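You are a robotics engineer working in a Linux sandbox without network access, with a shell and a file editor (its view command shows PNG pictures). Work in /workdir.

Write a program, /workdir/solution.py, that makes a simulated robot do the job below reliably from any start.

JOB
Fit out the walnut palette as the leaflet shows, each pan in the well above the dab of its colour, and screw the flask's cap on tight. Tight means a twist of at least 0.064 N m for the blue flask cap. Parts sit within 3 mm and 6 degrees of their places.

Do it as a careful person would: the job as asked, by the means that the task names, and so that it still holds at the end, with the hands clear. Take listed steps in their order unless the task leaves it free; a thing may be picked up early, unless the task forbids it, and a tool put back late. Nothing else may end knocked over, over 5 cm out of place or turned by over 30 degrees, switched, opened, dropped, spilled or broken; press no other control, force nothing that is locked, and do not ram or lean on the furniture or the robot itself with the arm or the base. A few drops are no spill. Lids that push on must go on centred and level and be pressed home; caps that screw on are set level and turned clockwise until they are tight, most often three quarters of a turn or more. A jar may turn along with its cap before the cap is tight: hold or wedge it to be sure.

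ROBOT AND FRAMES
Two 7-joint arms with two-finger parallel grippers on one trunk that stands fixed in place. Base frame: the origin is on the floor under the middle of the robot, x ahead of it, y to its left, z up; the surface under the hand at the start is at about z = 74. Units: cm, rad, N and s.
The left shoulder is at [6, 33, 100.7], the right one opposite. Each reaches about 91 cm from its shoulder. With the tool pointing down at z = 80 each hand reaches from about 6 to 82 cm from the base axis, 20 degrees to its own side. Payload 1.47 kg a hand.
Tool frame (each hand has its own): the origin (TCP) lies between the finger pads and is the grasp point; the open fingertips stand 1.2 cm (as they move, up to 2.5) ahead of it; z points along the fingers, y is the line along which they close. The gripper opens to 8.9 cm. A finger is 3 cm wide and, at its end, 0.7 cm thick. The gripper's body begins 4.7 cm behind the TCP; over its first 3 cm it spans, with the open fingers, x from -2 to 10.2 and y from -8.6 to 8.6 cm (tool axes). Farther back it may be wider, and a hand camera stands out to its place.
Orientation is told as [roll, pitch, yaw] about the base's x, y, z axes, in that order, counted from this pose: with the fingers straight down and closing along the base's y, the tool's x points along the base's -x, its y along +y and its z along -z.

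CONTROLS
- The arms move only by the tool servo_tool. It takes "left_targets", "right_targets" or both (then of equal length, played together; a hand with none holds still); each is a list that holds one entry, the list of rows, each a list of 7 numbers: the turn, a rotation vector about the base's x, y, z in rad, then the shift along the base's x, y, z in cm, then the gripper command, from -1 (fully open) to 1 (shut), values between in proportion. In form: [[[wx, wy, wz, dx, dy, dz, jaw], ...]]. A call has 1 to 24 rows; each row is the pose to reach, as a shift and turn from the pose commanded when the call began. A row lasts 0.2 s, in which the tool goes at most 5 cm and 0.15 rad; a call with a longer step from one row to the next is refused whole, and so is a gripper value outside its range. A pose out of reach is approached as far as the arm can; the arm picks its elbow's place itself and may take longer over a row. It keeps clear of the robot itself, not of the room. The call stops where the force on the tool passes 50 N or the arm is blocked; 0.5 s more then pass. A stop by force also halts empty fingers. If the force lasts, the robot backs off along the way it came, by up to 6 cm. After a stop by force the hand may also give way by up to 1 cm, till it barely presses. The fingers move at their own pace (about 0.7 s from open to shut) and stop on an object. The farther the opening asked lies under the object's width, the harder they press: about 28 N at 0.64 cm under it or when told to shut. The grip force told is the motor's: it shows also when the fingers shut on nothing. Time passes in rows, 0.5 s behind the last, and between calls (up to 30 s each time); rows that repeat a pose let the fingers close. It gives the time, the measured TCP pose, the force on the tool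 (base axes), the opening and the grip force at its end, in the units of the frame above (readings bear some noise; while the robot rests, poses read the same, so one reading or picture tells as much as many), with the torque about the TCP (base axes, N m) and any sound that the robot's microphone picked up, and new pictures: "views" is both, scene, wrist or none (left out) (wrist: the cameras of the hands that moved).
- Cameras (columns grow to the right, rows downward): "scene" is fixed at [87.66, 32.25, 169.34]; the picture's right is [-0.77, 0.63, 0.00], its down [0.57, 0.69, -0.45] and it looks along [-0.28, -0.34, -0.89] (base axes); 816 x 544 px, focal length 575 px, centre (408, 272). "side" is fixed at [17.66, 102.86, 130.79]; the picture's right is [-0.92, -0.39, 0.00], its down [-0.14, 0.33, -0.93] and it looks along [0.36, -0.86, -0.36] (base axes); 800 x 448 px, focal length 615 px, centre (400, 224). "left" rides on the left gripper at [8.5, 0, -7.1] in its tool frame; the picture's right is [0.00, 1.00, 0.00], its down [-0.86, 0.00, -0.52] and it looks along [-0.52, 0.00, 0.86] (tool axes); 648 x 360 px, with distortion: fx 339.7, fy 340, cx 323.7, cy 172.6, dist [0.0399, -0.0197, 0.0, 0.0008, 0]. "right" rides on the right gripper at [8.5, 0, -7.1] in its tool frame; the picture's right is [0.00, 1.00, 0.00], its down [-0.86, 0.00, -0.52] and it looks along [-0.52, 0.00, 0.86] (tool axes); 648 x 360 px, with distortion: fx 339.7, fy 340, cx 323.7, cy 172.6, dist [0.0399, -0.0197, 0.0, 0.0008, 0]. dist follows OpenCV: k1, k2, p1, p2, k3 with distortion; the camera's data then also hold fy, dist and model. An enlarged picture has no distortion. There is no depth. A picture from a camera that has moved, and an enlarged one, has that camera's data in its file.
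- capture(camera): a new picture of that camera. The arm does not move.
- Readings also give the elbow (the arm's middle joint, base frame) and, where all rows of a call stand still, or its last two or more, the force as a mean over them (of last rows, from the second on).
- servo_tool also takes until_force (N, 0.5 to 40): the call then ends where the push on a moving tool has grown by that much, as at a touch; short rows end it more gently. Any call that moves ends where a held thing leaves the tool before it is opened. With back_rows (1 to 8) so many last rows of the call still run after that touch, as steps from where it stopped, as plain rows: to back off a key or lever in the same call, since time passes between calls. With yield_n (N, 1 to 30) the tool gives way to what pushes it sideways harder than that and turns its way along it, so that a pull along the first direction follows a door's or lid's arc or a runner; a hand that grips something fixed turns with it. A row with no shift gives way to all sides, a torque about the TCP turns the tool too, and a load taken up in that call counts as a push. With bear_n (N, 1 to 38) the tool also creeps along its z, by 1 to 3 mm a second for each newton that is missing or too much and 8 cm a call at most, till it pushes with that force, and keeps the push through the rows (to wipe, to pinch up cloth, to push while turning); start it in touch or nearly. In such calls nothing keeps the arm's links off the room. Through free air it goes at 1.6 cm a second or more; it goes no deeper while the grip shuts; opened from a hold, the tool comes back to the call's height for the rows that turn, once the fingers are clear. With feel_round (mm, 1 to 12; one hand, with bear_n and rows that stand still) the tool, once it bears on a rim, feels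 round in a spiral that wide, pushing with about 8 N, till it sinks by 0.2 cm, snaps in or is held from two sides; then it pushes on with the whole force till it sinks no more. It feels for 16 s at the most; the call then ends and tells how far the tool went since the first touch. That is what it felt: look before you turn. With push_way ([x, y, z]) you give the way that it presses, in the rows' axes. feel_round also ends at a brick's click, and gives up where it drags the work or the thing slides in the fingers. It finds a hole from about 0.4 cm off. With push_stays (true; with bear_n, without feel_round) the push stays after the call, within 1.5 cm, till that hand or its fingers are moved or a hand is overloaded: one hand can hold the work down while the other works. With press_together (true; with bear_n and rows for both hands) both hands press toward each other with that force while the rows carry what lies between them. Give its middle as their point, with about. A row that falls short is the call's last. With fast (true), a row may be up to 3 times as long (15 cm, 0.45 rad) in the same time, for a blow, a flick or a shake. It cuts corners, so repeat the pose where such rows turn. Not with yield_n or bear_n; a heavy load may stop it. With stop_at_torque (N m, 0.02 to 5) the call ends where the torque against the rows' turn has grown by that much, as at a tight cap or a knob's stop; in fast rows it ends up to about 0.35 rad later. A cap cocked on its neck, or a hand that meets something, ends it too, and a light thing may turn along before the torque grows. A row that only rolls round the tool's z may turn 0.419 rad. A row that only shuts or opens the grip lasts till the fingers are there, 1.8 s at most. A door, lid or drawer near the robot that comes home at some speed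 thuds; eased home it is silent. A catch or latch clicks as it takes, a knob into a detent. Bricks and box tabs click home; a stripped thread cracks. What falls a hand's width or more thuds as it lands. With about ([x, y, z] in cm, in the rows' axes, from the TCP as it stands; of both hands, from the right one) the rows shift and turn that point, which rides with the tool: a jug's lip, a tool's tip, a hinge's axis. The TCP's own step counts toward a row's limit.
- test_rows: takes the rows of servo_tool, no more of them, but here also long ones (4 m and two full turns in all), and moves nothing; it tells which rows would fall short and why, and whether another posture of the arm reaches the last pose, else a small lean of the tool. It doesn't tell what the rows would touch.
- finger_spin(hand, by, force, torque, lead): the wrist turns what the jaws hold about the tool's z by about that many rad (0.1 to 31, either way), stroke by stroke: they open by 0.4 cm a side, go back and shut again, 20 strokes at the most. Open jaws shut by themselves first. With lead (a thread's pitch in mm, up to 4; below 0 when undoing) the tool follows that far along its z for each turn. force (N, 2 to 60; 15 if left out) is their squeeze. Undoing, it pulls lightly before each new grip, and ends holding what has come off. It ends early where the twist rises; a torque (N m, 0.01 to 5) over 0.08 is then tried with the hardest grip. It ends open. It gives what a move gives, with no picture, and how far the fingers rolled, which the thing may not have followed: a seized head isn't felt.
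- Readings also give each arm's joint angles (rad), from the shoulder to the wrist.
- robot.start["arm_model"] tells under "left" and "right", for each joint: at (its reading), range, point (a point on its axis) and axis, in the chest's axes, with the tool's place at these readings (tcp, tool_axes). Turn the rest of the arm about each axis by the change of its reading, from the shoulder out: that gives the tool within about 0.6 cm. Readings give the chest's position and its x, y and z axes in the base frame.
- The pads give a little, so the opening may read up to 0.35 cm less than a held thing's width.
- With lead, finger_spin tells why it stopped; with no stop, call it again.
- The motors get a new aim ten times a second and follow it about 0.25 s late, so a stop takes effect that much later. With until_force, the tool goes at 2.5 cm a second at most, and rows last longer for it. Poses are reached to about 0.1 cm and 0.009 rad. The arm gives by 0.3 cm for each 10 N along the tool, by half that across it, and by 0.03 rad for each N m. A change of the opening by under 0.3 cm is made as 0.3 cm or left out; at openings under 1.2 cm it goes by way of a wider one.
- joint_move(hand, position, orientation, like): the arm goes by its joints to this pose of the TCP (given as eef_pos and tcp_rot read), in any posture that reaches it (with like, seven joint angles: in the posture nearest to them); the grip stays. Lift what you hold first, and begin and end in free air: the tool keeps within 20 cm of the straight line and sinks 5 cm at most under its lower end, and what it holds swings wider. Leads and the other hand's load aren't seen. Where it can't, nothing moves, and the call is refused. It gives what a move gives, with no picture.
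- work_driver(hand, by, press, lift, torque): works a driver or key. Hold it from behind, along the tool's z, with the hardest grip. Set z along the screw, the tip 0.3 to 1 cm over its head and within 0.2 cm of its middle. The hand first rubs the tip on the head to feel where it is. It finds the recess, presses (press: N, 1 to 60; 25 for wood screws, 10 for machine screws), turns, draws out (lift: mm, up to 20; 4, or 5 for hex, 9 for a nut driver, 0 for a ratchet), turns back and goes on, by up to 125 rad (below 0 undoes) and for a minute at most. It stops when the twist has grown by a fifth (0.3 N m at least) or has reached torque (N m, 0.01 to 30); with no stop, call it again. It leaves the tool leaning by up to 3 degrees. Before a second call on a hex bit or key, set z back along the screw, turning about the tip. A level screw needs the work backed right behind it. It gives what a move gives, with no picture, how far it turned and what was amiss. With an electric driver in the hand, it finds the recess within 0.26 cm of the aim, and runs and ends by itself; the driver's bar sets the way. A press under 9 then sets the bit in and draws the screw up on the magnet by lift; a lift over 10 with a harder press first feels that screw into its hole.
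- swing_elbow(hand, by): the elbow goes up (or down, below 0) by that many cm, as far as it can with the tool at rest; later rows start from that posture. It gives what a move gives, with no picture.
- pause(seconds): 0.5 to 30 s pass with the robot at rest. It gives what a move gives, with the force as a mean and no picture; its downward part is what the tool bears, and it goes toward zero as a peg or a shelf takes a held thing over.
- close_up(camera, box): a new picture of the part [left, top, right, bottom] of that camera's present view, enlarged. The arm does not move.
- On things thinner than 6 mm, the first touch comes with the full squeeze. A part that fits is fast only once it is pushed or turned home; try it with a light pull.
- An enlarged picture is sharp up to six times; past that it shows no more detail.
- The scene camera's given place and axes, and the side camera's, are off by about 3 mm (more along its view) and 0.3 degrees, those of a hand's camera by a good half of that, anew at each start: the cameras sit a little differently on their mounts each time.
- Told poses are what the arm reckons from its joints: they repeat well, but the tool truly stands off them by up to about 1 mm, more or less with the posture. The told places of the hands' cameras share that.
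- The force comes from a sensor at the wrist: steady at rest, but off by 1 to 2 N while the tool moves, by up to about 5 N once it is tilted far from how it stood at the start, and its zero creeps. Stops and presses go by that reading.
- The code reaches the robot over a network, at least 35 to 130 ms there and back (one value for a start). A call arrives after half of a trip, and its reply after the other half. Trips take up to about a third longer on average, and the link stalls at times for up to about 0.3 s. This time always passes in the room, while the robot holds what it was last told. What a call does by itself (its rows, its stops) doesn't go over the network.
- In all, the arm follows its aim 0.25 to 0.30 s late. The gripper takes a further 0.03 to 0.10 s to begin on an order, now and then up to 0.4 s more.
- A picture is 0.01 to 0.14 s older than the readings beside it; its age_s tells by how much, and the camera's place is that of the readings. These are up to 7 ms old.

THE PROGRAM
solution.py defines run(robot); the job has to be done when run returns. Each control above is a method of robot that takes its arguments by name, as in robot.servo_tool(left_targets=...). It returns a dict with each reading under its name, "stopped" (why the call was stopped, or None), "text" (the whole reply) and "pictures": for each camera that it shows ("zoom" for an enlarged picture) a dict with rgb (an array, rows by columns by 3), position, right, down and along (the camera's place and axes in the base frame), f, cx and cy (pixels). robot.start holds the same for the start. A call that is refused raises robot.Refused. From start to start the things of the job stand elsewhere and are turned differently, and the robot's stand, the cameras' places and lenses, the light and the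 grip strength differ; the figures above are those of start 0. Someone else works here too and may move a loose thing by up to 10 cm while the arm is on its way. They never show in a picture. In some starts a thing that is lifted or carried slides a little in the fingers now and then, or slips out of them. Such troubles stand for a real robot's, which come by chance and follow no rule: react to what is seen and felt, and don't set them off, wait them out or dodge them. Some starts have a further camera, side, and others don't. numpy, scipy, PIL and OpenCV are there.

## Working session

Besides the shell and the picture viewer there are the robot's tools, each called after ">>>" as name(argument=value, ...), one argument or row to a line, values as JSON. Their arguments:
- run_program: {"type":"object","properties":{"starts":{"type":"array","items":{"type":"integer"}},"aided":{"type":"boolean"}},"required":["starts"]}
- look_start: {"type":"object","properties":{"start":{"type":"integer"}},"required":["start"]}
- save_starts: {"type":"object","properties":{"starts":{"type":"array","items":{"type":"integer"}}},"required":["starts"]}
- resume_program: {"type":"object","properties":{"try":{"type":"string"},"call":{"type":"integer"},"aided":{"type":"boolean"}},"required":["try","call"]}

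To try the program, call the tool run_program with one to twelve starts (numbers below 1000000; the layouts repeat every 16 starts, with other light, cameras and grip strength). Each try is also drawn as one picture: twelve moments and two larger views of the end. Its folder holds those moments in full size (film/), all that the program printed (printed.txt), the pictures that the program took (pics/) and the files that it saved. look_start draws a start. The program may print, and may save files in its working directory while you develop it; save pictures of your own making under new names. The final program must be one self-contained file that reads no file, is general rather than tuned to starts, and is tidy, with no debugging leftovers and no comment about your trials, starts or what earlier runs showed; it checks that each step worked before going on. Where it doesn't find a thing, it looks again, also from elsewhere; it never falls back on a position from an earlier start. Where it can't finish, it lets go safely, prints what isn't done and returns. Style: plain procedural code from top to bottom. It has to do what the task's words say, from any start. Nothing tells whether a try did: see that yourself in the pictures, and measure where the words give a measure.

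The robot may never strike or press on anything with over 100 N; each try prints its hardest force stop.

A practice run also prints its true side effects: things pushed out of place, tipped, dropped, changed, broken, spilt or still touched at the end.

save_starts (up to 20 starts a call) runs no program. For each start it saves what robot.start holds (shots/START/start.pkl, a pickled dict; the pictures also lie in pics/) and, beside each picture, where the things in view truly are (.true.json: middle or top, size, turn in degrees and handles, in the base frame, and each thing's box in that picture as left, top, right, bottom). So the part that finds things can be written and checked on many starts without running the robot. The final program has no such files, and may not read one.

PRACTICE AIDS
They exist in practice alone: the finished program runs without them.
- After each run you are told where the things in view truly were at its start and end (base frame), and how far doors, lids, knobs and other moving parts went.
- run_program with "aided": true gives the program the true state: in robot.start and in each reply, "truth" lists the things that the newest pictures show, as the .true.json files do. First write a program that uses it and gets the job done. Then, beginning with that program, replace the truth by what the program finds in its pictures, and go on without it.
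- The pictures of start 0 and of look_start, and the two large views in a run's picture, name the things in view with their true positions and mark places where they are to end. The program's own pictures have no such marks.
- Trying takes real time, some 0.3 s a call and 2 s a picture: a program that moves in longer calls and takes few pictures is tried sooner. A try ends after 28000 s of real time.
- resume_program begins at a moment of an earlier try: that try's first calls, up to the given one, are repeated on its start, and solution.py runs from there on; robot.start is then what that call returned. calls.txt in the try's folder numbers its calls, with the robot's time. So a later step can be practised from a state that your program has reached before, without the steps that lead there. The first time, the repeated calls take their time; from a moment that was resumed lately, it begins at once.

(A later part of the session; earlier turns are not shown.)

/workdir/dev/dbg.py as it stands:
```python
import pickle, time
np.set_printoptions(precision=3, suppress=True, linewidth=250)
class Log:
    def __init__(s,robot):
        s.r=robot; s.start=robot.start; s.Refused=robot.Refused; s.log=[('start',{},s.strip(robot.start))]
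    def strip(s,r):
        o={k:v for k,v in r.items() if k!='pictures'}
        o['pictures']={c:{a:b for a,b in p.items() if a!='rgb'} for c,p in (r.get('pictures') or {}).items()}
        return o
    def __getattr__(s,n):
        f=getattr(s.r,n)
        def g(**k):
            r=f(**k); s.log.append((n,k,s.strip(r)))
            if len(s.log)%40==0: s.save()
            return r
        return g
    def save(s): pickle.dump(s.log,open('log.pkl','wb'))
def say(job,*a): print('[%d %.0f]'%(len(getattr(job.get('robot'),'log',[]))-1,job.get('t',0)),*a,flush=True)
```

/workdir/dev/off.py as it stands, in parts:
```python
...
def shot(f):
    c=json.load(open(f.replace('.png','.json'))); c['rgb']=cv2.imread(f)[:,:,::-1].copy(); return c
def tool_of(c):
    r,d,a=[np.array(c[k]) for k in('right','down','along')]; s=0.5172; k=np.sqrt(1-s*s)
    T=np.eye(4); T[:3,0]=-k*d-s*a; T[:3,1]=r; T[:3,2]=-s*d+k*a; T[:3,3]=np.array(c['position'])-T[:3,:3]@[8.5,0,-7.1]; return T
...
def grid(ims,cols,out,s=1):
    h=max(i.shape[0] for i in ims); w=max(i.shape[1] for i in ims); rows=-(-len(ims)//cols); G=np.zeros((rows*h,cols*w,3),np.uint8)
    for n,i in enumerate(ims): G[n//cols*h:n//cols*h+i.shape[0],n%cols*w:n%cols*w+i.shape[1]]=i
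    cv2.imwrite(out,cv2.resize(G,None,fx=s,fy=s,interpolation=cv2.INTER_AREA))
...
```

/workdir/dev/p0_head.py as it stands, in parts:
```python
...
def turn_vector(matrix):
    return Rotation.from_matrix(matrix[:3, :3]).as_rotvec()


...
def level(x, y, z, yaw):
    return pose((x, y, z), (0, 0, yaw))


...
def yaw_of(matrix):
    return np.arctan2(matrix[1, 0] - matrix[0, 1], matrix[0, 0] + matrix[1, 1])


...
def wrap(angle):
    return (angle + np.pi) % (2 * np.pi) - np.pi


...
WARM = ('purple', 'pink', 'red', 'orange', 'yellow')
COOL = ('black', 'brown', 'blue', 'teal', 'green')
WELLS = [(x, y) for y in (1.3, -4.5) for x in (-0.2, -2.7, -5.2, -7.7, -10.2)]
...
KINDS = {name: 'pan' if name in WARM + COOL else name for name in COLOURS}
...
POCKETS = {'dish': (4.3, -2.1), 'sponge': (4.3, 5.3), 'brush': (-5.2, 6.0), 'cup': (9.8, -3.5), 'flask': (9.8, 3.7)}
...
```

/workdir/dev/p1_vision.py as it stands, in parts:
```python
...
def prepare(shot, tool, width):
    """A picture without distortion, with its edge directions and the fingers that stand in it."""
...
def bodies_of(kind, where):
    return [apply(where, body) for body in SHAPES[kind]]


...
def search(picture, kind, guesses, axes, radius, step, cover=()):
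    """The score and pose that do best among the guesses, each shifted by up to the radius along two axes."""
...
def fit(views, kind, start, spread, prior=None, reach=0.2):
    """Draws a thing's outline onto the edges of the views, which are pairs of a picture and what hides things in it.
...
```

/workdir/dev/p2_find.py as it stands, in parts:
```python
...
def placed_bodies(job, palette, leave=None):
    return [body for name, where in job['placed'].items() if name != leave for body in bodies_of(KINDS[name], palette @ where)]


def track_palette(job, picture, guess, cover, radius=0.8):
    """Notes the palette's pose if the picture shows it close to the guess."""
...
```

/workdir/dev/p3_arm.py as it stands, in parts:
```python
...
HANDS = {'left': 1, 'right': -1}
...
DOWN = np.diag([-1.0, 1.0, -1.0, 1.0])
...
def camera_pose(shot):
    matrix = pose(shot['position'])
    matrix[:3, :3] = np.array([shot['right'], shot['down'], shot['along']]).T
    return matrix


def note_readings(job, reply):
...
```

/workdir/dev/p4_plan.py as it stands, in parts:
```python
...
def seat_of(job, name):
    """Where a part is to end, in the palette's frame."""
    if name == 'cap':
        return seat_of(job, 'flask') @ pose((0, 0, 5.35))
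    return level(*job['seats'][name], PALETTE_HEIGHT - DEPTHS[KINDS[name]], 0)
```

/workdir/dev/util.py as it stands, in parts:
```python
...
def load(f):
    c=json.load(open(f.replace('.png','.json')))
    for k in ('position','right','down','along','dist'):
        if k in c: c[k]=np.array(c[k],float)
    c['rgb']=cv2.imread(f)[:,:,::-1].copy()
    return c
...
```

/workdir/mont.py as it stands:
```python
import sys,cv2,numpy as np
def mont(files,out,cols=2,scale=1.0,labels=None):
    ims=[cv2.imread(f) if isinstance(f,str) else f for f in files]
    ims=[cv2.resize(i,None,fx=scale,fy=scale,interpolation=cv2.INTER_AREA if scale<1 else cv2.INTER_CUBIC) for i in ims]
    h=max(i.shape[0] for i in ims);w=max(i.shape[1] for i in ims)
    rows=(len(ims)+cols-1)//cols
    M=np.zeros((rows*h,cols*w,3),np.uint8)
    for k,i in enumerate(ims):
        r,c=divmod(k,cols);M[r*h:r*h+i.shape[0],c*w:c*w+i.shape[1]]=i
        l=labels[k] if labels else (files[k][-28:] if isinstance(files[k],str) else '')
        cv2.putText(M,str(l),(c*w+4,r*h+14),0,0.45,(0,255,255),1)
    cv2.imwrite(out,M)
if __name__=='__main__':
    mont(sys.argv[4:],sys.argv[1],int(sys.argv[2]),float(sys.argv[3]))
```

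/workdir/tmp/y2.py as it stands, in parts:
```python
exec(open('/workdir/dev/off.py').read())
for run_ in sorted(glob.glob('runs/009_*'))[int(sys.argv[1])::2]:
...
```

```bash
cd /workdir && sed -n '/PLAN brown/,/PLAN blue right relay/p' runs/010_start1/printed.txt | cut -c1-220 | awk 'NR<16 || NR>48'; sed -n '/PLAN dish/,$p' runs/010_start1/printed.txt | cut -c1-250; python3 - <<'E'
import pickle
L=pickle.load(open('runs/010_start1/log.pkl','rb'))
for i in list(range(398,406))+list(range(572,578))+list(range(588,595)):
    r=L[i][2]
    print(i,L[i][0],r.get('t'),r.get('left_width'),r.get('right_width'),r.get('right_finger_force'),r.get('stopped'),{k:v for k,v in r.items() if not k.startswith(('left','right','chest')) and k not in('text','pictures','t','stopped')})
E
```

```text
[266 315] PLAN brown left final cost 1.00 [50.058  8.517] [ 45.837 -12.621] lean 0.00
[271 322] hover brown left merit 0.85 moved [-0.254  0.02   0.002] [0.489 0.278 0.01  2.08  0.002 0.785 1.813]
[275 329] closed 3.01 [ 0.006  0.056 -0.037]
[276 330] carry z 81.5 gap 1.30
[279 334] over brown True [0.945 0.378] [-0.049  0.004 -0.013] [0.877 0.869 0.842] [-0.373 -0.059  2.914] [ 0.62   0.646  0.278  1.613 -0.206  0.904  0.986]
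[282 335]   line [-0.061  0.003  0.278] [-0.001 -0.02  -0.   ] held [-0.328 -0.077  2.868] [0.871 0.861 0.836] [0.917 0.289] 74.06
[284 337]   line [0.062 0.072 0.01 ] [ 0.004 -0.003  0.   ] held [-0.328 -0.077  2.868] [0.871 0.861 0.836] [0.934 0.261] 74.06
[287 338]   line [ 0.022 -0.035  0.012] [ 0.007 -0.003  0.001] held [-0.317 -0.077  2.879] [0.855 0.845 0.813] [0.917 0.262] 74.06
[288 340] insert brown 0 0 foot -0.10
[289 340]    down [ 0.016 -0.024  0.277]
[293 342]   line [-0.197 -0.01   0.229] [-0.001 -0.003 -0.001] held [-0.322 -0.059  2.869] [0.879 0.877 0.847] [0.933 0.275] 74.07
[295 343]   line [0.073 0.027 0.052] [-0.002 -0.004 -0.001] held [-0.322 -0.059  2.869] [0.879 0.877 0.847] [0.921 0.265] 74.07
[298 344]   line [-0.076 -0.04   0.048] [-0.001 -0.004 -0.001] held [-0.3   -0.066  2.857] [0.859 0.849 0.819] [0.925 0.265] 74.05
[300 345]   line [0.067 0.023 0.062] [ 0.001  0.005 -0.001] held [-0.3   -0.066  2.857] [0.859 0.849 0.819] [0.93  0.266] 74.06
[302 346]   line [-0.047  0.033  0.045] [ 0.001  0.005 -0.001] held [-0.3   -0.066  2.857] [0.859 0.849 0.819] [0.928 0.265] 74.07
[374 387]   line [0.041 0.008 0.043] [0.001 0.004 0.003] held [-0.325 -0.066  2.878] [0.871 0.863 0.834] [0.919 0.266] 74.04
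[376 388]   line [-0.073 -0.047  0.029] [-0.002 -0.004 -0.006] held [-0.325 -0.066  2.878] [0.871 0.863 0.834] [0.924 0.268] 74.07
[377 389] insert brown 2 0 foot -0.07
[378 389]    down [ 0.002 -0.029  0.314]
[382 391]   line [-0.043  0.02   0.266] [-0.002 -0.004  0.002] held [-0.314 -0.067  2.876] [0.88  0.873 0.843] [0.929 0.275] 74.07
[384 392]   line [-0.009 -0.008 -0.018] [0.    0.004 0.003] held [-0.314 -0.067  2.876] [0.88  0.873 0.843] [0.941 0.263] 74.06
[385 394] insert brown -2 0 foot -0.38
[386 394]    down [-0.055  0.016 -0.002]
[390 398] SEATED brown [-0.079  0.014 -0.007] [-0.001  0.015  0.004] [0.896 0.804]
[390 398] PLAN blue left final cost 1.11 [71.978 17.86 ] [ 48.357 -12.593] lean 0.00
[395 405] hover blue left merit 0.80 moved [0.034 0.157 0.001] [ 0.25   0.85  -0.045  1.159  0.035  1.131  2.272]
[399 411] closed 3.01 [ 0.04  -0.047 -0.047]
[400 412] carry z 81.5 gap 1.30
[402 417] stop left stopped in row 17 (left hand): the held thing left the tool; the commanded pose is now the measured one [ 50.54 -10.14  81.41] [ 48.754 -12.592  81.506] [ 0.457  0.717  0.407  1.525 -0.325  0.969  1.1
[404 420] FAILED blue
[408 427] PLAN blue right relay cost 0.72 [52.302 -6.39 ] [50. -3.] lean 0.00
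[563 575] PLAN dish right final cost 0.84 [ 54.884 -46.11 ] [ 38.804 -15.077] lean 0.00
[569 590] hover dish right merit 0.78 moved [-0.304 -0.226 -0.009] [-0.288  0.288  0.024  2.068 -0.002  0.787  1.518]
[573 598] closed 4.00 [ 0.06  -0.024  0.031]
[574 598] carry z 81.5 gap 1.30
[575 600] stop right stopped in row 2 (right hand): the held thing left the tool; the commanded pose is now the measured one [ 54.63 -46.34  81.48] [ 54.6   -46.32   81.492] [-0.271  0.326  0.005  2.093 -0.007  0.721  1.52 ]
[577 602] FAILED dish
[581 608] PLAN dish right final cost 0.84 [ 54.803 -46.138] [ 38.804 -15.077] lean 0.00
[585 614] hover dish right merit 0.86 moved [-0.062  0.122 -0.005] [-0.138  0.284 -0.131  2.072  0.051  0.787  1.491]
[589 622] closed 4.00 [0.049 0.016 0.001]
[590 623] carry z 81.5 gap 1.30
[592 626] stop right stopped in row 10 (right hand): the held thing left the tool; the commanded pose is now the measured one [ 38.82 -15.26  81.44] [ 38.8   -15.075  81.492] [ 0.298 -0.04   0.201  2.588  0.005  0.59   2.051]
[594 629] FAILED dish
Not done: dish
                                                                                                                                                                                                                                                          
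398 servo_tool 410.3 4.5 8.83 0.1 None {}
399 servo_tool 411.4 3.01 8.83 0.1 None {}
400 servo_tool 412.2 3.01 8.83 0.1 None {}
401 servo_tool 413.3 3.01 8.83 0.2 None {}
402 servo_tool 417.4 0.0 8.83 0.0 stopped in row 17 (left hand): the held thing left the tool; the commanded pose is now the measured one {'stopped in row 17 (left hand)': 'the held thing left the tool; the commanded pose is now the measured one'}
403 servo_tool 418.4 0.81 8.83 0.0 None {}
404 servo_tool 419.9 0.81 8.83 0.0 None {}
405 servo_tool 421.3 0.81 8.83 0.1 None {}
572 servo_tool 595.8 8.87 5.42 0.1 None {}
573 servo_tool 597.6 8.87 4.0 28.1 None {}
574 servo_tool 598.5 8.87 4.0 27.8 None {}
575 servo_tool 599.7 8.87 0.71 3.2 stopped in row 2 (right hand): the held thing left the tool; the commanded pose is now the measured one {'stopped in row 2 (right hand)': 'the held thing left the tool; the commanded pose is now the measured one'}
576 servo_tool 600.8 8.87 1.4 0.1 None {}
577 servo_tool 602.2 8.87 1.4 0.0 None {}
588 servo_tool 620.2 8.87 5.49 0.0 None {}
589 servo_tool 622.0 8.87 4.0 27.6 None {}
590 servo_tool 622.9 8.87 4.0 28.2 None {}
591 servo_tool 624.0 8.87 4.0 28.0 None {}
592 servo_tool 626.5 8.87 0.0 20.9 stopped in row 10 (right hand): the held thing left the tool; the commanded pose is now the measured one {'stopped in row 10 (right hand)': 'the held thing left the tool; the commanded pose is now the measured one'}
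593 servo_tool 627.5 8.87 0.81 0.1 None {}
594 servo_tool 628.9 8.87 0.81 0.0 None {}
```

View /workdir/runs/010_start1/film.png

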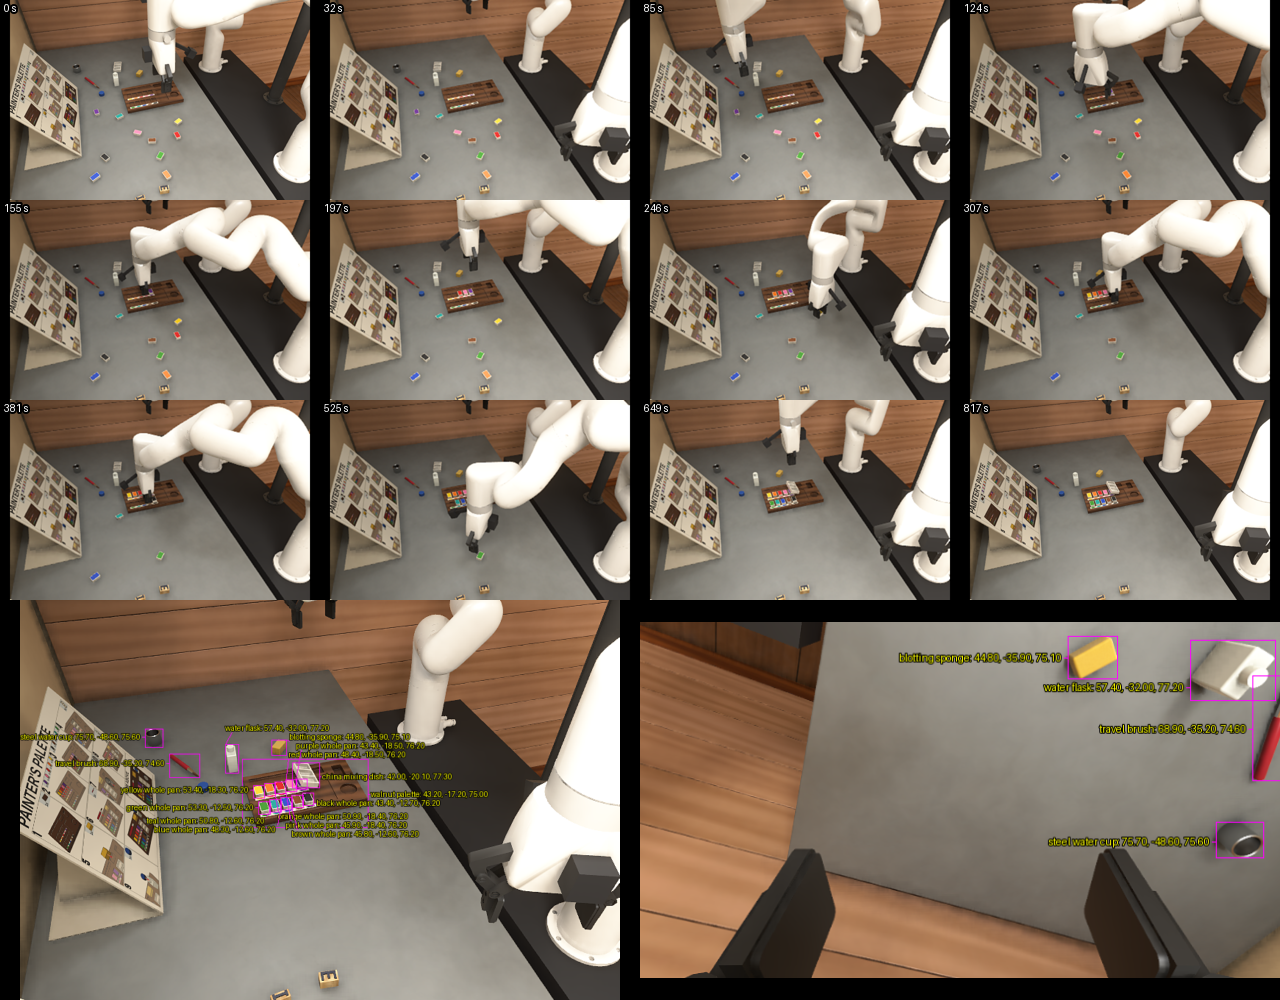

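```bash
cd /workdir; ls runs/010_start4/pics | grep png | tail -62 | tr '\n' ' '; sed -n '430,452p;575,596p' runs/010_start4/calls.txt | cut -c1-100
```

```text
446_right.png 448_right.png 451_right.png 452_zoom.png 454_right.png 456_right.png 457_zoom.png 459_right.png 461_right.png 465_right.png 471_right.png 479_right.png 481_right.png 482_zoom.png 484_right.png 486_right.png 490_right.png 496_right.png 504_right.png 506_right.png 507_zoom.png 509_right.png 511_right.png 512_zoom.png 514_right.png 516_right.png 518_right.png 520_right.png 525_right.png 530_right.png 538_right.png 540_right.png 541_zoom.png 543_right.png 546_right.png 547_zoom.png 549_right.png 551_right.png 552_zoom.png 554_right.png 557_right.png 561_right.png 566_right.png 574_right.png 576_right.png 577_zoom.png 579_right.png 581_right.png 585_right.png 591_right.png 599_right.png 605_right.png 610_right.png 619_right.png 620_right.png 622_right.png 623_zoom.png 625_right.png 627_right.png 628_zoom.png 630_right.png 638_right.png 430 543.2 s servo_tool
431 544.1 s servo_tool
432 544.2 s capture
433 546.3 s servo_tool
434 547.4 s servo_tool
435 549.5 s servo_tool
436 550.5 s servo_tool
437 552.2 s servo_tool
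438 553.5 s servo_tool
439 557.5 s servo_tool
440 557.7 s capture
441 558.9 s servo_tool
442 559.1 s capture
443 559.2 s close_up
444 560.4 s servo_tool
445 560.5 s capture
446 562.7 s servo_tool
447 562.9 s capture
448 564.2 s servo_tool
449 565.6 s servo_tool
450 567.1 s servo_tool
451 567.2 s capture
452 568.9 s servo_tool
575 709.0 s capture
576 709.3 s capture
577 711.2 s servo_tool
578 711.4 s capture
579 711.6 s close_up
580 712.7 s servo_tool
581 712.9 s capture
582 713.9 s servo_tool
583 714.0 s capture
584 714.4 s close_up
585 715.5 s servo_tool
586 715.6 s capture
587 717.6 s servo_tool
588 758.6 s finger_spin
589 783.3 s finger_spin
590 784.3 s servo_tool
591 785.8 s servo_tool
592 787.1 s servo_tool
593 787.2 s capture
594 788.5 s servo_tool
595 794.2 s joint_move
```

```bash
cd /workdir && cat >> dev/off.py <<'E'
def callpics(run):
    L=pickle.load(open(run+'/log.pkl','rb'))
    fs=sorted([f for f in glob.glob(run+'/pics/*.png') if not os.path.basename(f).startswith('000')],key=lambda f:int(os.path.basename(f).split('_')[0]))
    idx=[i for i,e in enumerate(L) if i and e[2]['pictures']]
    return L,dict(zip(idx[::-1],fs[::-1]))
E
cat > tmp/show.py <<'E'
import sys
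exec(open('/workdir/dev/off.py').read())
L,P=callpics('runs/'+sys.argv[1]); 
ims=[cv2.imread(P[int(i)]) for i in sys.argv[3:]]
ims=[cv2.resize(i,(648,360),interpolation=cv2.INTER_AREA) for i in ims]
for im,i in zip(ims,sys.argv[3:]): cv2.putText(im,i,(5,20),0,0.7,(0,255,0),2)
grid(ims,int(sys.argv[2]),'tmp/o.png')
E
python3 tmp/show.py 010_start4 2 432 440 443 447 451 579 586 593
```

```text
(no output)
```

View /workdir/tmp/o.png

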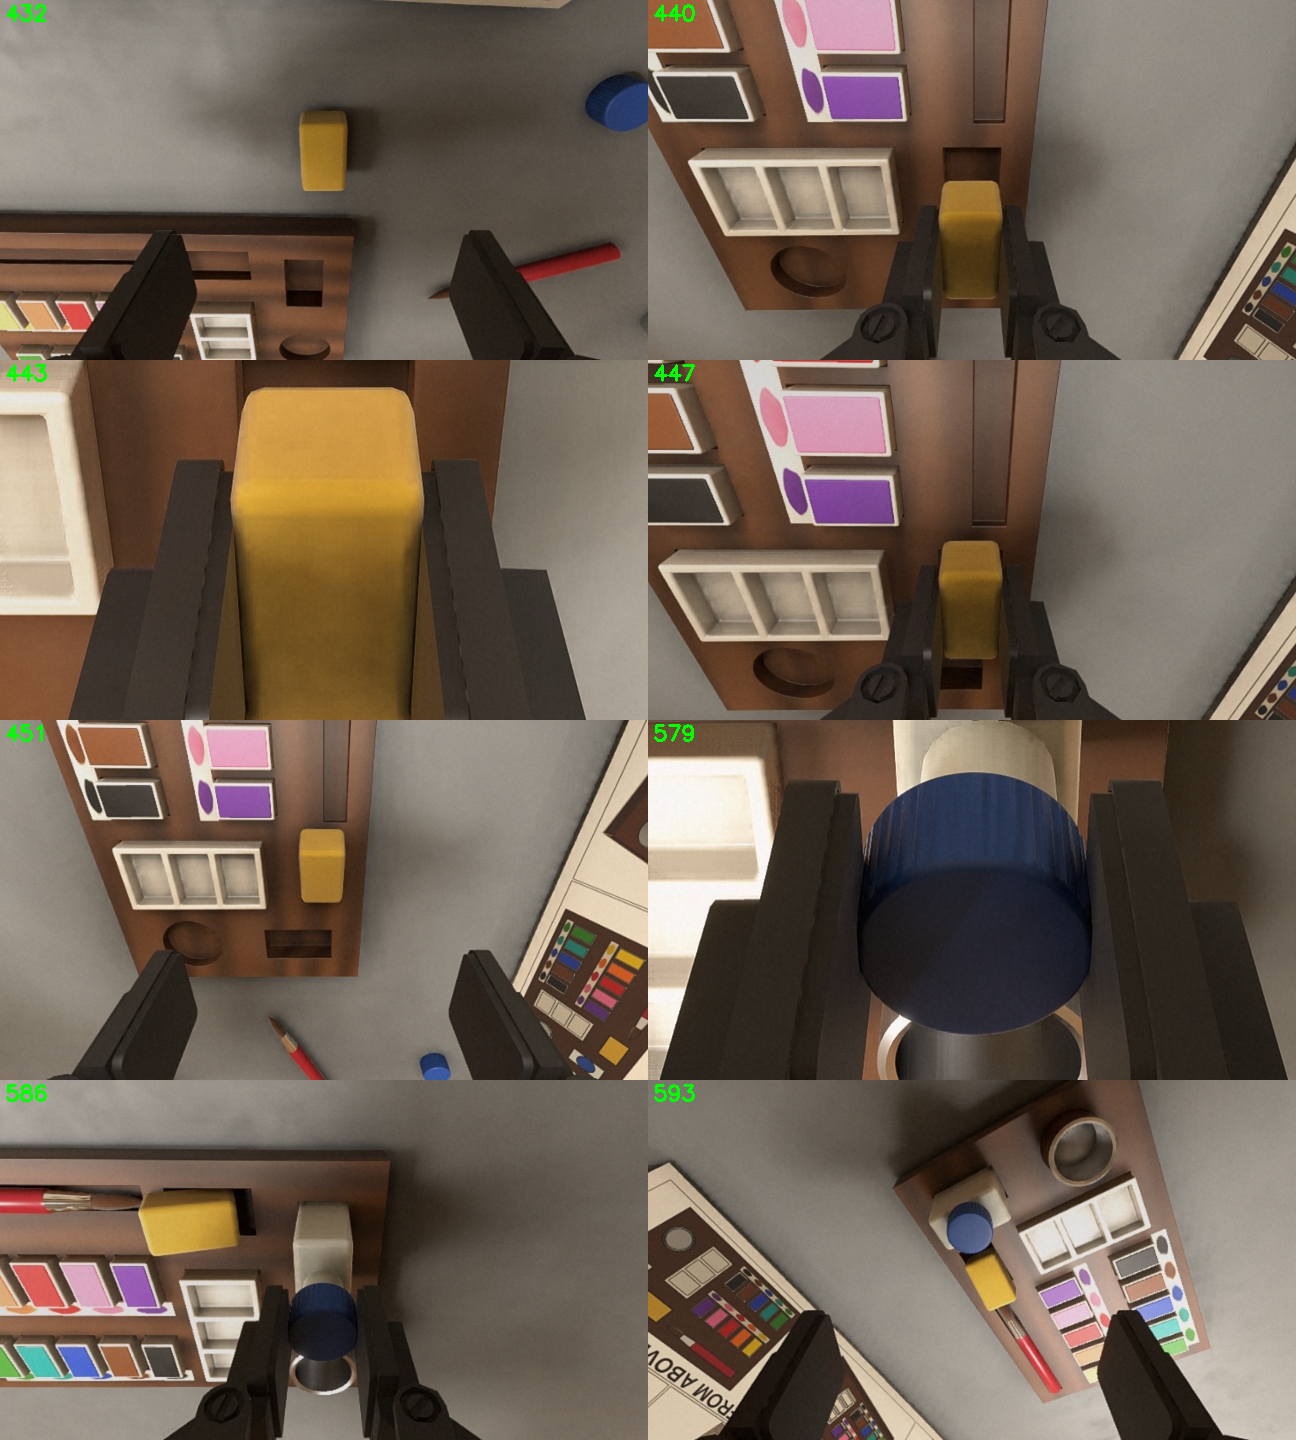

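```bash
cd /workdir && cat > solution.py <<'E'
import numpy as np
def run(robot):
    def pr(tag,r): print(tag,r['left_eef_pos'],r['left_contact_force'],r.get('left_mean force'),r['left_moment'],r['stopped'])
    pr('start',robot.start)
    for i in range(5):
        r=robot.servo_tool(left_targets=[[[0,0,0,0,0,-0.1,1]]*3]); pr('down',r)
    robot.capture(camera='left')
    print(' '*2500)
E
```

```text
(no output)
```

>>> resume_program(
  try="010_start1",
  call=288,
)

```text
start 1: the program ran to its end; ended at 346 s after 6 calls; force stops 0; side effects: palette brown is still touched; palette brown does not stay where it was left; picture: runs/011_start1/film.png
truly, at the start (base frame, cm): walnut palette middle [43.2, -17.2, 75.0], turned -179.0 degrees; yellow whole pan middle [37.0, 1.9, 74.6], turned 118.0 degrees; orange whole pan middle [49.0, 24.1, 74.6], turned 16.0 degrees; red whole pan middle [39.9, 8.7, 74.6], turned 4.0 degrees; pink whole pan middle [54.3, 3.0, 74.6], turned 57.0 degrees; purple whole pan middle [68.8, -13.3, 74.6], turned 8.0 degrees; green whole pan middle [48.9, 16.1, 74.6], turned -41.0 degrees; teal whole pan middle [59.8, -8.0, 74.6], turned -70.0 degrees; blue whole pan middle [72.1, 18.1, 74.6], turned 119.0 degrees; brown whole pan middle [49.9, 8.5, 74.6], turned 75.0 degrees; black whole pan middle [68.0, 11.2, 74.6], turned -148.0 degrees; china mixing dish middle [54.7, -46.0, 74.7], turned 168.0 degrees; blotting sponge middle [44.8, -35.9, 75.1], turned -129.0 degrees; steel water cup middle [75.7, -48.6, 75.6], turned 72.0 degrees; water flask middle [57.4, -32.0, 77.2], turned -4.0 degrees; travel brush middle [68.9, -35.2, 74.6], turned 120.0 degrees
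truly, at the end (base frame, cm): walnut palette middle [43.2, -17.2, 75.0], turned -179.0 degrees; yellow whole pan middle [53.4, -18.3, 76.2], turned 1.0 degrees; orange whole pan middle [50.9, -18.4, 76.2], turned 1.0 degrees; red whole pan middle [48.4, -18.5, 76.2], turned 0.0 degrees; pink whole pan middle [45.9, -18.4, 76.2], turned 1.0 degrees; purple whole pan middle [43.4, -18.5, 76.2], turned 1.0 degrees; green whole pan middle [48.9, 16.1, 74.6], turned -41.0 degrees; teal whole pan middle [59.8, -8.0, 74.6], turned -70.0 degrees; blue whole pan middle [72.1, 18.1, 74.6], turned 119.0 degrees; brown whole pan middle [45.9, -12.7, 76.5], turned 1.0 degrees; black whole pan middle [43.4, -12.7, 76.2], turned -179.0 degrees; china mixing dish middle [54.7, -46.0, 74.7], turned 168.0 degrees; blotting sponge middle [44.8, -35.9, 75.1], turned -129.0 degrees; steel water cup middle [75.7, -48.6, 75.6], turned 72.0 degrees; water flask middle [57.4, -32.0, 77.2], turned -4.0 degrees; travel brush middle [68.9, -35.2, 74.6], turned 120.0 degrees
```

```bash
cd /workdir; cut -c1-200 runs/011_start1/printed.txt; cat runs/011_start1/calls.txt | tail -8
```

```text
start [46.35, -12.75, 78.83] [-0.8, -0.3, 0.4] None [0.07, -0.08, -0.02] stopped in row 5 (left hand): the force on the tool changed by as much as was asked; the commanded pose now lies on the row's l
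down [46.36, -12.76, 78.84] [-1.1, 0.1, 2.8] [-1.28, 0.3, 2.6] [0.1, -0.08, 0.0] None
down [46.36, -12.76, 78.84] [-1.8, 0.9, 4.7] [-1.79, 0.89, 4.58] [0.11, -0.08, 0.0] None
down [46.36, -12.76, 78.84] [-2.5, 1.7, 6.3] [-2.52, 1.71, 6.38] [0.13, -0.07, 0.02] None
down [46.36, -12.76, 78.83] [-3.2, 2.4, 8.2] [-3.15, 2.5, 8.03] [0.17, -0.06, 0.03] None
down [46.36, -12.76, 78.83] [-3.4, 2.8, 9.3] [-3.85, 3.33, 9.78] [0.12, -0.05, -0.01] None
                                                                                                                                                                                                        
287 337.9 s close_up
288 339.7 s servo_tool
289 341.0 s servo_tool
290 342.2 s servo_tool
291 343.5 s servo_tool
292 344.7 s servo_tool
293 345.9 s servo_tool
294 346.0 s capture
```

```bash
cd /workdir && cat > tmp/a1.py <<'E'
exec(open('/workdir/dev/off.py').read())
D=[]
for run in ('010_start1','010_start4'):
    L=pickle.load(open('runs/'+run+'/log.pkl','rb'))
    last=None
    for i,(n,k,r) in enumerate(L):
        if n=='capture':
            h=k['camera']; c=r['pictures'][h]; T=tool_of(c)
            if last is not None and len(cmds)==1 and last[0]==h and np.linalg.norm(cmds[0][3:6])<0.2:
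                D.append(np.r_[cmds[0][3:6],T[:3,3]-last[1][:3,3],cmds[0][:3],turn_vector(T[:3,:3]@last[1][:3,:3].T),i])
            last=(h,T); cmds=[]
        elif n=='servo_tool' and last is not None:
            rows=(k.get('left_targets') or k.get('right_targets'))[0]; cmds.append(np.array(rows[-1]))
        elif n!='close_up': last=None
D=np.array(D); print(len(D))
for a in range(3):
    print('axis',a,'gain',(D[:,a]@D[:,3+a])/(D[:,a]@D[:,a]),'resid',np.std(D[:,3+a]-D[:,a]), 'rot gain',(D[:,6+a]@D[:,9+a])/(D[:,6+a]@D[:,6+a]),np.std(D[:,9+a]-D[:,6+a]))
print(np.linalg.lstsq(np.c_[D[:,:3],D[:,6:9]*10],D[:,3:6],rcond=None)[0])
for d in D[40:70]: print(d)
E
python3 tmp/a1.py
```

```text
99
axis 0 gain 1.5961869658867478 resid 0.04992035198417949 rot gain 1.417305799662883 0.0036533171045523326
axis 1 gain 1.4083719389947522 resid 0.04138176702438398 rot gain 1.320361924061322 0.0036064785789852874
axis 2 gain 1.3098400811322568 resid 0.036823005713327236 rot gain 1.3654172690521362 0.003747656036852941
[[ 1.587 -0.068  0.019]
 [-0.064  1.454 -0.005]
 [ 0.085  0.212  1.293]
 [ 0.012  0.099  0.045]
 [ 0.032  0.047 -0.061]
 [-0.011  0.005  0.096]]
[ -0.053  -0.008   0.     -0.113  -0.083   0.026  -0.001  -0.004  -0.003  -0.002  -0.009  -0.009 376.   ]
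[ -0.028  -0.024   0.     -0.034  -0.006   0.008   0.      0.002  -0.007   0.003   0.008  -0.009 447.   ]
[ -0.013  -0.035   0.     -0.014  -0.077   0.028  -0.002   0.001   0.001  -0.008   0.002  -0.    450.   ]
[  0.005   0.062   0.     -0.005   0.079  -0.012   0.006  -0.001   0.001   0.008  -0.002  -0.    452.   ]
[ -0.003   0.089   0.     -0.019   0.115  -0.097  -0.004  -0.     -0.004  -0.009   0.003  -0.008 503.   ]
[ -0.02   -0.072   0.     -0.009  -0.12    0.07    0.005   0.003   0.004  -0.     -0.      0.009 506.   ]
[  0.006   0.059   0.     -0.006   0.08    0.002   0.004   0.003  -0.005   0.01    0.005  -0.009 508.   ]
[  0.022  -0.029   0.      0.074   0.015  -0.031  -0.006  -0.002   0.003  -0.011  -0.005   0.009 510.   ]
[  0.048   0.054   0.      0.094   0.071  -0.004  -0.004   0.001  -0.004  -0.      0.001  -0.008 520.   ]
[ -0.063  -0.036   0.073  -0.147  -0.058   0.071  -0.004  -0.      0.007  -0.011  -0.006   0.008 523.   ]
[  0.081   0.024   0.      0.141   0.033   0.02    0.007   0.006  -0.003   0.013   0.008  -0.001 525.   ]
[ -0.05   -0.02    0.     -0.083  -0.036   0.025  -0.006  -0.002  -0.002  -0.009   0.002  -0.008 527.   ]
[  0.007   0.069   0.      0.042   0.125  -0.032  -0.006  -0.002  -0.002  -0.011  -0.006  -0.009 537.   ]
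[ -0.005  -0.026   0.     -0.038  -0.019  -0.028   0.006   0.005   0.007   0.012   0.009   0.011 540.   ]
[  0.034  -0.002   0.      0.033   0.001   0.038  -0.007  -0.004  -0.004  -0.012  -0.006   0.001 542.   ]
[ -0.035  -0.02   -0.08   -0.033   0.045  -0.104  -0.006  -0.003   0.001  -0.011  -0.005   0.    552.   ]
[  0.018  -0.047   0.     -0.007  -0.138  -0.001   0.005   0.002   0.001   0.009  -0.003  -0.    555.   ]
[  0.044   0.095   0.      0.063   0.101  -0.001  -0.004   0.005   0.002  -0.007   0.011   0.009 557.   ]
[-0.019  0.038  0.    -0.068  0.044 -0.096 -0.002 -0.003 -0.003 -0.004 -0.008 -0.009 65.   ]
[ 0.08  -0.022  0.11   0.057 -0.029  0.174  0.008  0.006  0.004  0.012  0.003  0.009 68.   ]
[  0.021  -0.079   0.      0.035  -0.149  -0.038   0.005  -0.004  -0.001   0.004  -0.012   0.    119.   ]
[  0.004   0.06    0.      0.034   0.102   0.009  -0.001   0.007  -0.001   0.004   0.009  -0.    122.   ]
[ -0.037  -0.04    0.     -0.062  -0.093  -0.001  -0.005  -0.002  -0.001  -0.008   0.004  -0.    124.   ]
[  0.015   0.05    0.      0.069   0.093   0.04    0.004  -0.005  -0.001   0.004  -0.012   0.    126.   ]
[  0.014  -0.061   0.      0.034  -0.072  -0.014   0.005   0.005   0.002   0.004   0.008  -0.    161.   ]
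[ -0.015   0.014   0.      0.003   0.007   0.038   0.005  -0.004   0.003   0.008  -0.005  -0.    164.   ]
[  0.048  -0.025   0.      0.003  -0.002   0.029   0.002   0.002  -0.004  -0.     -0.     -0.    199.   ]
[  0.035  -0.053   0.      0.094  -0.066  -0.037   0.006   0.003  -0.004   0.012   0.004  -0.008 202.   ]
[ -0.049  -0.012   0.     -0.037  -0.082   0.029  -0.006  -0.001   0.004  -0.     -0.001   0.    204.   ]
[ -0.003   0.099   0.     -0.046   0.16    0.021  -0.006  -0.001   0.005  -0.011  -0.005   0.01  206.   ]
```

```bash
cd /workdir && cat > tmp/a2.py <<'E'
exec(open('/workdir/dev/off.py').read())
import re
for run,offs in (('010_start1',{'left':[0.089,-0.167,0.033],'right':[0.021,-0.056,-0.036]}),('010_start4',{'left':[0.167,0.178,-0.334],'right':[-0.011,-0.003,0.051]})):
    L,P=callpics('runs/'+run); txt=open('runs/'+run+'/printed.txt').read().splitlines()
    m=re.search(r'palette \[(.*?)\] (\S+)',txt[0]); pal=level(*[float(v) for v in m[1].split()][:2],74,np.radians(float(m[2])))
    job={'placed':{},'palette':pal,'seats':dict(POCKETS,**dict(zip(WARM+COOL,WELLS)))}
    st=L[0][2]; arms={h:{} for h in HANDS}; job['arms']=arms; note_readings(job,st)
    mount={h:np.linalg.inv(arms[h]['now'])@camera_pose(st['pictures'][h]) for h in HANDS}
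    def pc(i,h,w):
        c=shot(P[i]); c.update({k:v for k,v in list(L[i][2]['pictures'].values())[0].items()}); T=camera_pose(c)@np.linalg.inv(mount[h]); p=prepare(c,T,w); p['eye']-=T[:3,:3]@offs[h]; return p
    for l in txt:
        if ' PLAN ' in l: name,hand=l.split()[3:5]
        m=re.search(r'held \[(.*?)\]',l)
        if m: hp=np.array(m[1].split(),float)
        m=re.match(r'\[(\d+) \d+\] insert (\w+) (\S+) (\S+) foot (\S+)',l)
        if m and KINDS[name]=='pan':
            i=int(m[1]); z=max(j for j in range(i) if L[j][0]=='close_up')
            wide,zoom,down=pc(z-1,hand,3.0),pc(z,hand,3.0),pc(i+1,hand,3.0)
            H=DOWN.copy(); H[:3,3]=hp
            lean=np.arccos(-wide['tool'][2,2])
            W=wide['tool']@H; W=level(*W[:3,3],yaw_of(W))
            cover=wide['fingers']+bodies_of('pan',W)
            track_palette(job,wide,job['palette'],cover,0.8); A=job['palette']
            B=fit([(p,cover+placed_bodies(job,A)) for p in (wide,zoom)],'palette',A,(1,1,0.1,.003,.003,.1),reach=0.1)
            C=fit([(p,cover+placed_bodies(job,A)) for p in (wide,)],'palette',A,(1,1,0.3,.02,.02,.1),reach=0.1)
            W1=fit([(wide,[]),(zoom,[])],'pan',W,(.3,.3,.3,.002,.002,.005),reach=0.12)
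            W2=fit([(wide,[])],'pan',W,(.3,.3,.3,.002,.002,.005),reach=0.12)
            out=[]
            for pal,w in ((A,W1),(B,W1),(C,W1),(A,W2)):
                foot=(down['tool']@np.linalg.inv(wide['tool'])@w)[:3,3]; s=(pal@seat_of(job,name))[:3,3]
                out.append((DOWN[:3,:3]@level(0,0,0,-yaw_of(wide['tool']@DOWN))[:3,:3]@(foot-s)).round(2))
            ok=float(m[5])<-0.3
            print(run[-1],name,hand[0],'OK ' if ok else '   ',*out)
            if ok: job['placed'][name]=seat_of(job,name)
E
python3 tmp/a2.py
```

```text
1 purple r OK  [ 0.03 -0.02  0.  ] [ 0.04 -0.02  0.01] [ 0.03 -0.02  0.01] [-0.02 -0.03  0.06]
1 pink l     [-0.01  0.03 -0.29] [-0.01  0.03 -0.29] [-0.01  0.03 -0.29] [-0.01  0.03 -0.27]
1 pink l     [-0.02  0.01 -0.26] [-0.02  0.   -0.26] [-0.02  0.   -0.26] [-0.01 -0.01 -0.28]
1 pink l     [-0.02  0.01 -0.32] [-0.02  0.01 -0.32] [-0.02  0.01 -0.32] [-0.01  0.01 -0.32]
1 pink l OK  [-0.05  0.02  0.03] [-0.05  0.02  0.03] [-0.05  0.02  0.03] [-0.03  0.01  0.01]
1 red l OK  [ 0.04  0.02 -0.01] [ 0.05  0.01 -0.02] [ 0.05  0.01 -0.02] [ 0.02  0.02 -0.  ]
1 orange l OK  [-0.07  0.07  0.02] [-0.07  0.07  0.02] [-0.07  0.07  0.02] [-0.04  0.05  0.  ]
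1 yellow r     [ 0.01  0.02 -0.3 ] [ 0.01  0.02 -0.29] [ 0.    0.04 -0.28] [ 0.18 -0.04 -0.47]
1 yellow r OK  [ 0.   -0.03  0.03] [ 0.01 -0.02  0.03] [ 0.   -0.01  0.04] [ 0.06 -0.06 -0.03]
1 black l OK  [ 0.    0.04 -0.02] [ 0.    0.04 -0.02] [-0.    0.04 -0.02] [-0.04  0.03  0.02]
1 brown l     [ 0.01  0.03 -0.27] [ 0.01  0.03 -0.27] [ 0.01  0.03 -0.27] [ 0.07  0.04 -0.35]
1 brown l     [-0.    0.03 -0.29] [ 0.    0.02 -0.29] [-0.    0.03 -0.29] [-0.04  0.02 -0.25]
1 brown l     [-0.02  0.04 -0.23] [-0.02  0.04 -0.24] [-0.02  0.04 -0.23] [ 0.02  0.04 -0.29]
1 brown l     [-0.04  0.03 -0.32] [-0.03  0.03 -0.32] [-0.04  0.03 -0.32] [ 0.03  0.03 -0.39]
1 brown l     [-0.03 -0.   -0.28] [-0.03 -0.01 -0.28] [-0.03 -0.   -0.28] [-0.06 -0.02 -0.24]
1 brown l     [-0.03 -0.03 -0.27] [-0.02 -0.03 -0.28] [-0.03 -0.03 -0.27] [ 0.03 -0.03 -0.34]
1 brown l     [ 0.03  0.06 -0.32] [ 0.04  0.05 -0.32] [ 0.03  0.06 -0.32] [ 0.08  0.06 -0.38]
1 brown l OK  [-0.07 -0.01  0.01] [-0.07 -0.02  0.02] [-0.08 -0.01  0.02] [-0.12 -0.02  0.05]
1 blue r OK  [ 0.05 -0.05 -0.01] [ 0.05 -0.05 -0.  ] [ 0.05 -0.05 -0.03] [ 0.1  -0.07 -0.06]
1 teal r OK  [-0.03 -0.01  0.04] [-0.03 -0.01  0.03] [-0.02 -0.01  0.01] [-0.02 -0.02  0.03]
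1 green l     [ 0.06  0.02 -0.33] [ 0.06  0.02 -0.3 ] [ 0.04  0.   -0.29] [ 0.13  0.03 -0.43]
1 green l     [-0.09  0.04 -0.28] [-0.1   0.04 -0.26] [-0.11  0.03 -0.24] [-0.1   0.03 -0.27]
1 green l     [ 0.02 -0.01 -0.33] [ 0.01 -0.   -0.31] [-0.01 -0.02 -0.28] [ 0.06 -0.03 -0.37]
1 green l OK  [-0.01 -0.03  0.  ] [-0.01 -0.02  0.02] [-0.03 -0.04  0.05] [ 0.05 -0.03 -0.06]
4 purple r OK  [-0.52 -0.01  0.06] [-0.51 -0.01  0.06] [-0.52 -0.01  0.05] [-0.53 -0.02  0.08]
4 pink r OK  [ 0.02  0.01 -0.02] [ 0.01  0.01 -0.03] [ 0.01  0.01 -0.03] [-0.06  0.02  0.04]
4 red l     [ 0.02 -0.04 -0.34] [ 0.02 -0.04 -0.35] [ 0.03 -0.04 -0.34] [-0.02 -0.02 -0.3 ]
4 red l OK  [-0.07  0.04 -0.01] [-0.1   0.03 -0.01] [-0.07  0.04 -0.01] [-0.12  0.03  0.04]
4 orange r OK  [ 0.02 -0.03 -0.01] [ 0.02 -0.03 -0.  ] [ 0.02 -0.03 -0.  ] [-0.04 -0.02  0.12]
4 yellow l     [-0.06 -0.04 -0.37] [-0.07 -0.04 -0.37] [-0.07 -0.04 -0.36] [ 0.08 -0.01 -0.56]
4 yellow l OK  [-0.02  0.01  0.  ] [-0.03  0.01  0.  ] [-0.02  0.01  0.  ] [-0.09  0.02  0.1 ]
4 black r OK  [-0.07 -0.    0.04] [-0.05  0.    0.03] [-0.07 -0.    0.04] [-0.09  0.01  0.06]
4 brown r OK  [-0.01  0.03 -0.02] [-0.01  0.03 -0.02] [-0.01  0.03 -0.02] [-0.06  0.03  0.09]
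4 blue r OK  [-0.05  0.02  0.08] [-0.05  0.02  0.07] [-0.05  0.02  0.08] [-0.12  0.04  0.15]
4 teal l     [ 0.33 -0.05 -0.34] [ 0.2  -0.04 -0.34] [ 0.2  -0.04 -0.34] [ 0.29 -0.04 -0.27]
4 teal l     [ 0.39 -0.01 -0.32] [ 0.24 -0.01 -0.31] [ 0.25  0.02 -0.39] [ 0.35  0.01 -0.25]
4 teal l OK  [ 0.42 -0.03  0.02] [ 0.28 -0.03  0.02] [ 0.01 -0.04  0.03] [ 0.38 -0.01  0.08]
4 green l OK  [0.01 0.03 0.01] [0.02 0.04 0.01] [-0.    0.03  0.01] [-0.03  0.04  0.05]/workdir/tmp/a2.py:20: RuntimeWarning: invalid value encountered in arccos
  lean=np.arccos(-wide['tool'][2,2])
```

```bash
cd /workdir && python3 - <<'E'
s=open('tmp/a2.py').read()
s=s.replace("            out=[]\n","""            Wd=down['tool']@np.linalg.inv(wide['tool'])@W1
            A=fit([(wide,cover+placed_bodies(job,A))],'palette',C,(1,1,0.1,.003,.003,.1),reach=0.2)
            B=fit([(down,down['fingers']+bodies_of('pan',Wd)+placed_bodies(job,A))],'palette',A,(1,1,0.1,.003,.003,.1),reach=0.15)
            W3=fit([(wide,[]),(zoom,[])],'pan',W,(.3,.3,.3,.002,.1,.05),reach=0.12)
            out=[]
""").replace("((A,W1),(B,W1),(C,W1),(A,W2))","((A,W1),(B,W1),(B,W3))").replace("else '   ',*out)","else '   ',*out,turn_vector(np.linalg.inv(B)@down['tool']@np.linalg.inv(wide['tool'])@W3@level(0,0,0,np.pi*(abs(wrap(yaw_of(W3)-yaw_of(B)))>2))),i,round(np.degrees(wrap(yaw_of(wide['tool']@DOWN)-yaw_of(B)))))").replace("lean=np.arccos(-wide['tool'][2,2])","pass")
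open('tmp/a2.py','w').write(s)
E
python3 tmp/a2.py | grep "^1"; python3 tmp/show.py 010_start1 2 287 289 384 386
```

```text
1 purple r OK  [ 0.03 -0.02  0.01] [ 0.02 -0.02 -0.  ] [ 0.02 -0.02 -0.  ] [-0.012  0.006 -0.004] 57 0
1 pink l     [-0.01  0.03 -0.29] [-0.01  0.02 -0.3 ] [-0.    0.02 -0.29] [-0.002  0.007  0.004] 82 0
1 pink l     [-0.02  0.   -0.26] [-0.02 -0.01 -0.26] [-0.   -0.01 -0.27] [-0.001  0.003 -0.003] 90 0
1 pink l     [-0.02  0.01 -0.32] [ 0.01  0.   -0.31] [ 0.02 -0.   -0.31] [-0.002 -0.003 -0.   ] 98 0
1 pink l OK  [-0.05  0.02  0.03] [-0.05  0.03  0.03] [-0.05  0.03  0.03] [ 0.003 -0.004  0.003] 111 0
1 red l OK  [ 0.04  0.02 -0.02] [ 0.02  0.02 -0.02] [ 0.02  0.02 -0.  ] [-0.     0.002 -0.003] 144 0
1 orange l OK  [-0.07  0.07  0.02] [-0.04  0.07 -0.01] [-0.04  0.07 -0.01] [0.007 0.001 0.001] 177 0
1 yellow r     [ 0.    0.04 -0.28] [-0.01  0.03 -0.28] [-0.    0.02 -0.27] [-0.009  0.005 -0.01 ] 207 0
1 yellow r OK  [ 0.   -0.01  0.04] [ 0.01 -0.02  0.02] [ 0.02 -0.02  0.01] [-0.005  0.004 -0.006] 224 0
1 black l OK  [-0.    0.04 -0.02] [-0.    0.04 -0.  ] [-0.01  0.04  0.02] [ 0.001  0.01  -0.001] 261 0
1 brown l     [ 0.01  0.03 -0.27] [-0.    0.04 -0.28] [ 0.01  0.04 -0.28] [0.008 0.004 0.007] 288 0
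1 brown l     [-0.    0.03 -0.29] [ 0.01  0.03 -0.29] [ 0.01  0.03 -0.29] [-0.008  0.005 -0.002] 305 0
1 brown l     [-0.02  0.04 -0.23] [-0.02  0.02 -0.25] [-0.02  0.02 -0.24] [ 0.001 -0.005  0.   ] 322 0
1 brown l     [-0.04  0.03 -0.32] [-0.02  0.03 -0.28] [-0.01  0.03 -0.28] [ 0.001  0.003 -0.002] 339 0
1 brown l     [-0.03 -0.   -0.28] [-0.03  0.03 -0.26] [-0.02  0.03 -0.26] [-0.002 -0.005 -0.002] 347 0
1 brown l     [-0.03 -0.03 -0.27] [-0.   -0.04 -0.28] [-0.01 -0.05 -0.28] [0.002 0.003 0.005] 360 0
1 brown l     [ 0.03  0.06 -0.32] [ 0.04  0.05 -0.33] [ 0.03  0.05 -0.32] [ 0.003  0.002 -0.004] 377 0
1 brown l OK  [-0.08 -0.01  0.02] [-0.07 -0.01 -0.02] [-0.07 -0.01 -0.02] [-0.001 -0.004  0.001] 385 0
1 blue r OK  [ 0.05 -0.05 -0.03] [ 0.02 -0.02 -0.03] [ 0.03 -0.02 -0.03] [-0.004  0.004 -0.001] 453 0
1 teal r OK  [-0.02 -0.01  0.01] [-0.   -0.   -0.01] [ 0.02 -0.   -0.  ] [-0.     0.007  0.003] 477 0
1 green l     [ 0.04  0.   -0.29] [ 0.02 -0.   -0.27] [ 0.03 -0.   -0.27] [0.006 0.009 0.005] 511 0
1 green l     [-0.11  0.03 -0.24] [-0.09  0.02 -0.25] [-0.09  0.02 -0.25] [ 0.011 -0.003 -0.   ] 528 0
1 green l     [-0.01 -0.02 -0.28] [ 0.01 -0.02 -0.28] [ 0.01 -0.02 -0.28] [0.005 0.005 0.005] 543 0
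1 green l OK  [-0.03 -0.04  0.05] [-0.06 -0.02  0.06] [-0.06 -0.03  0.06] [ 0.004 -0.004  0.006] 558 0
```

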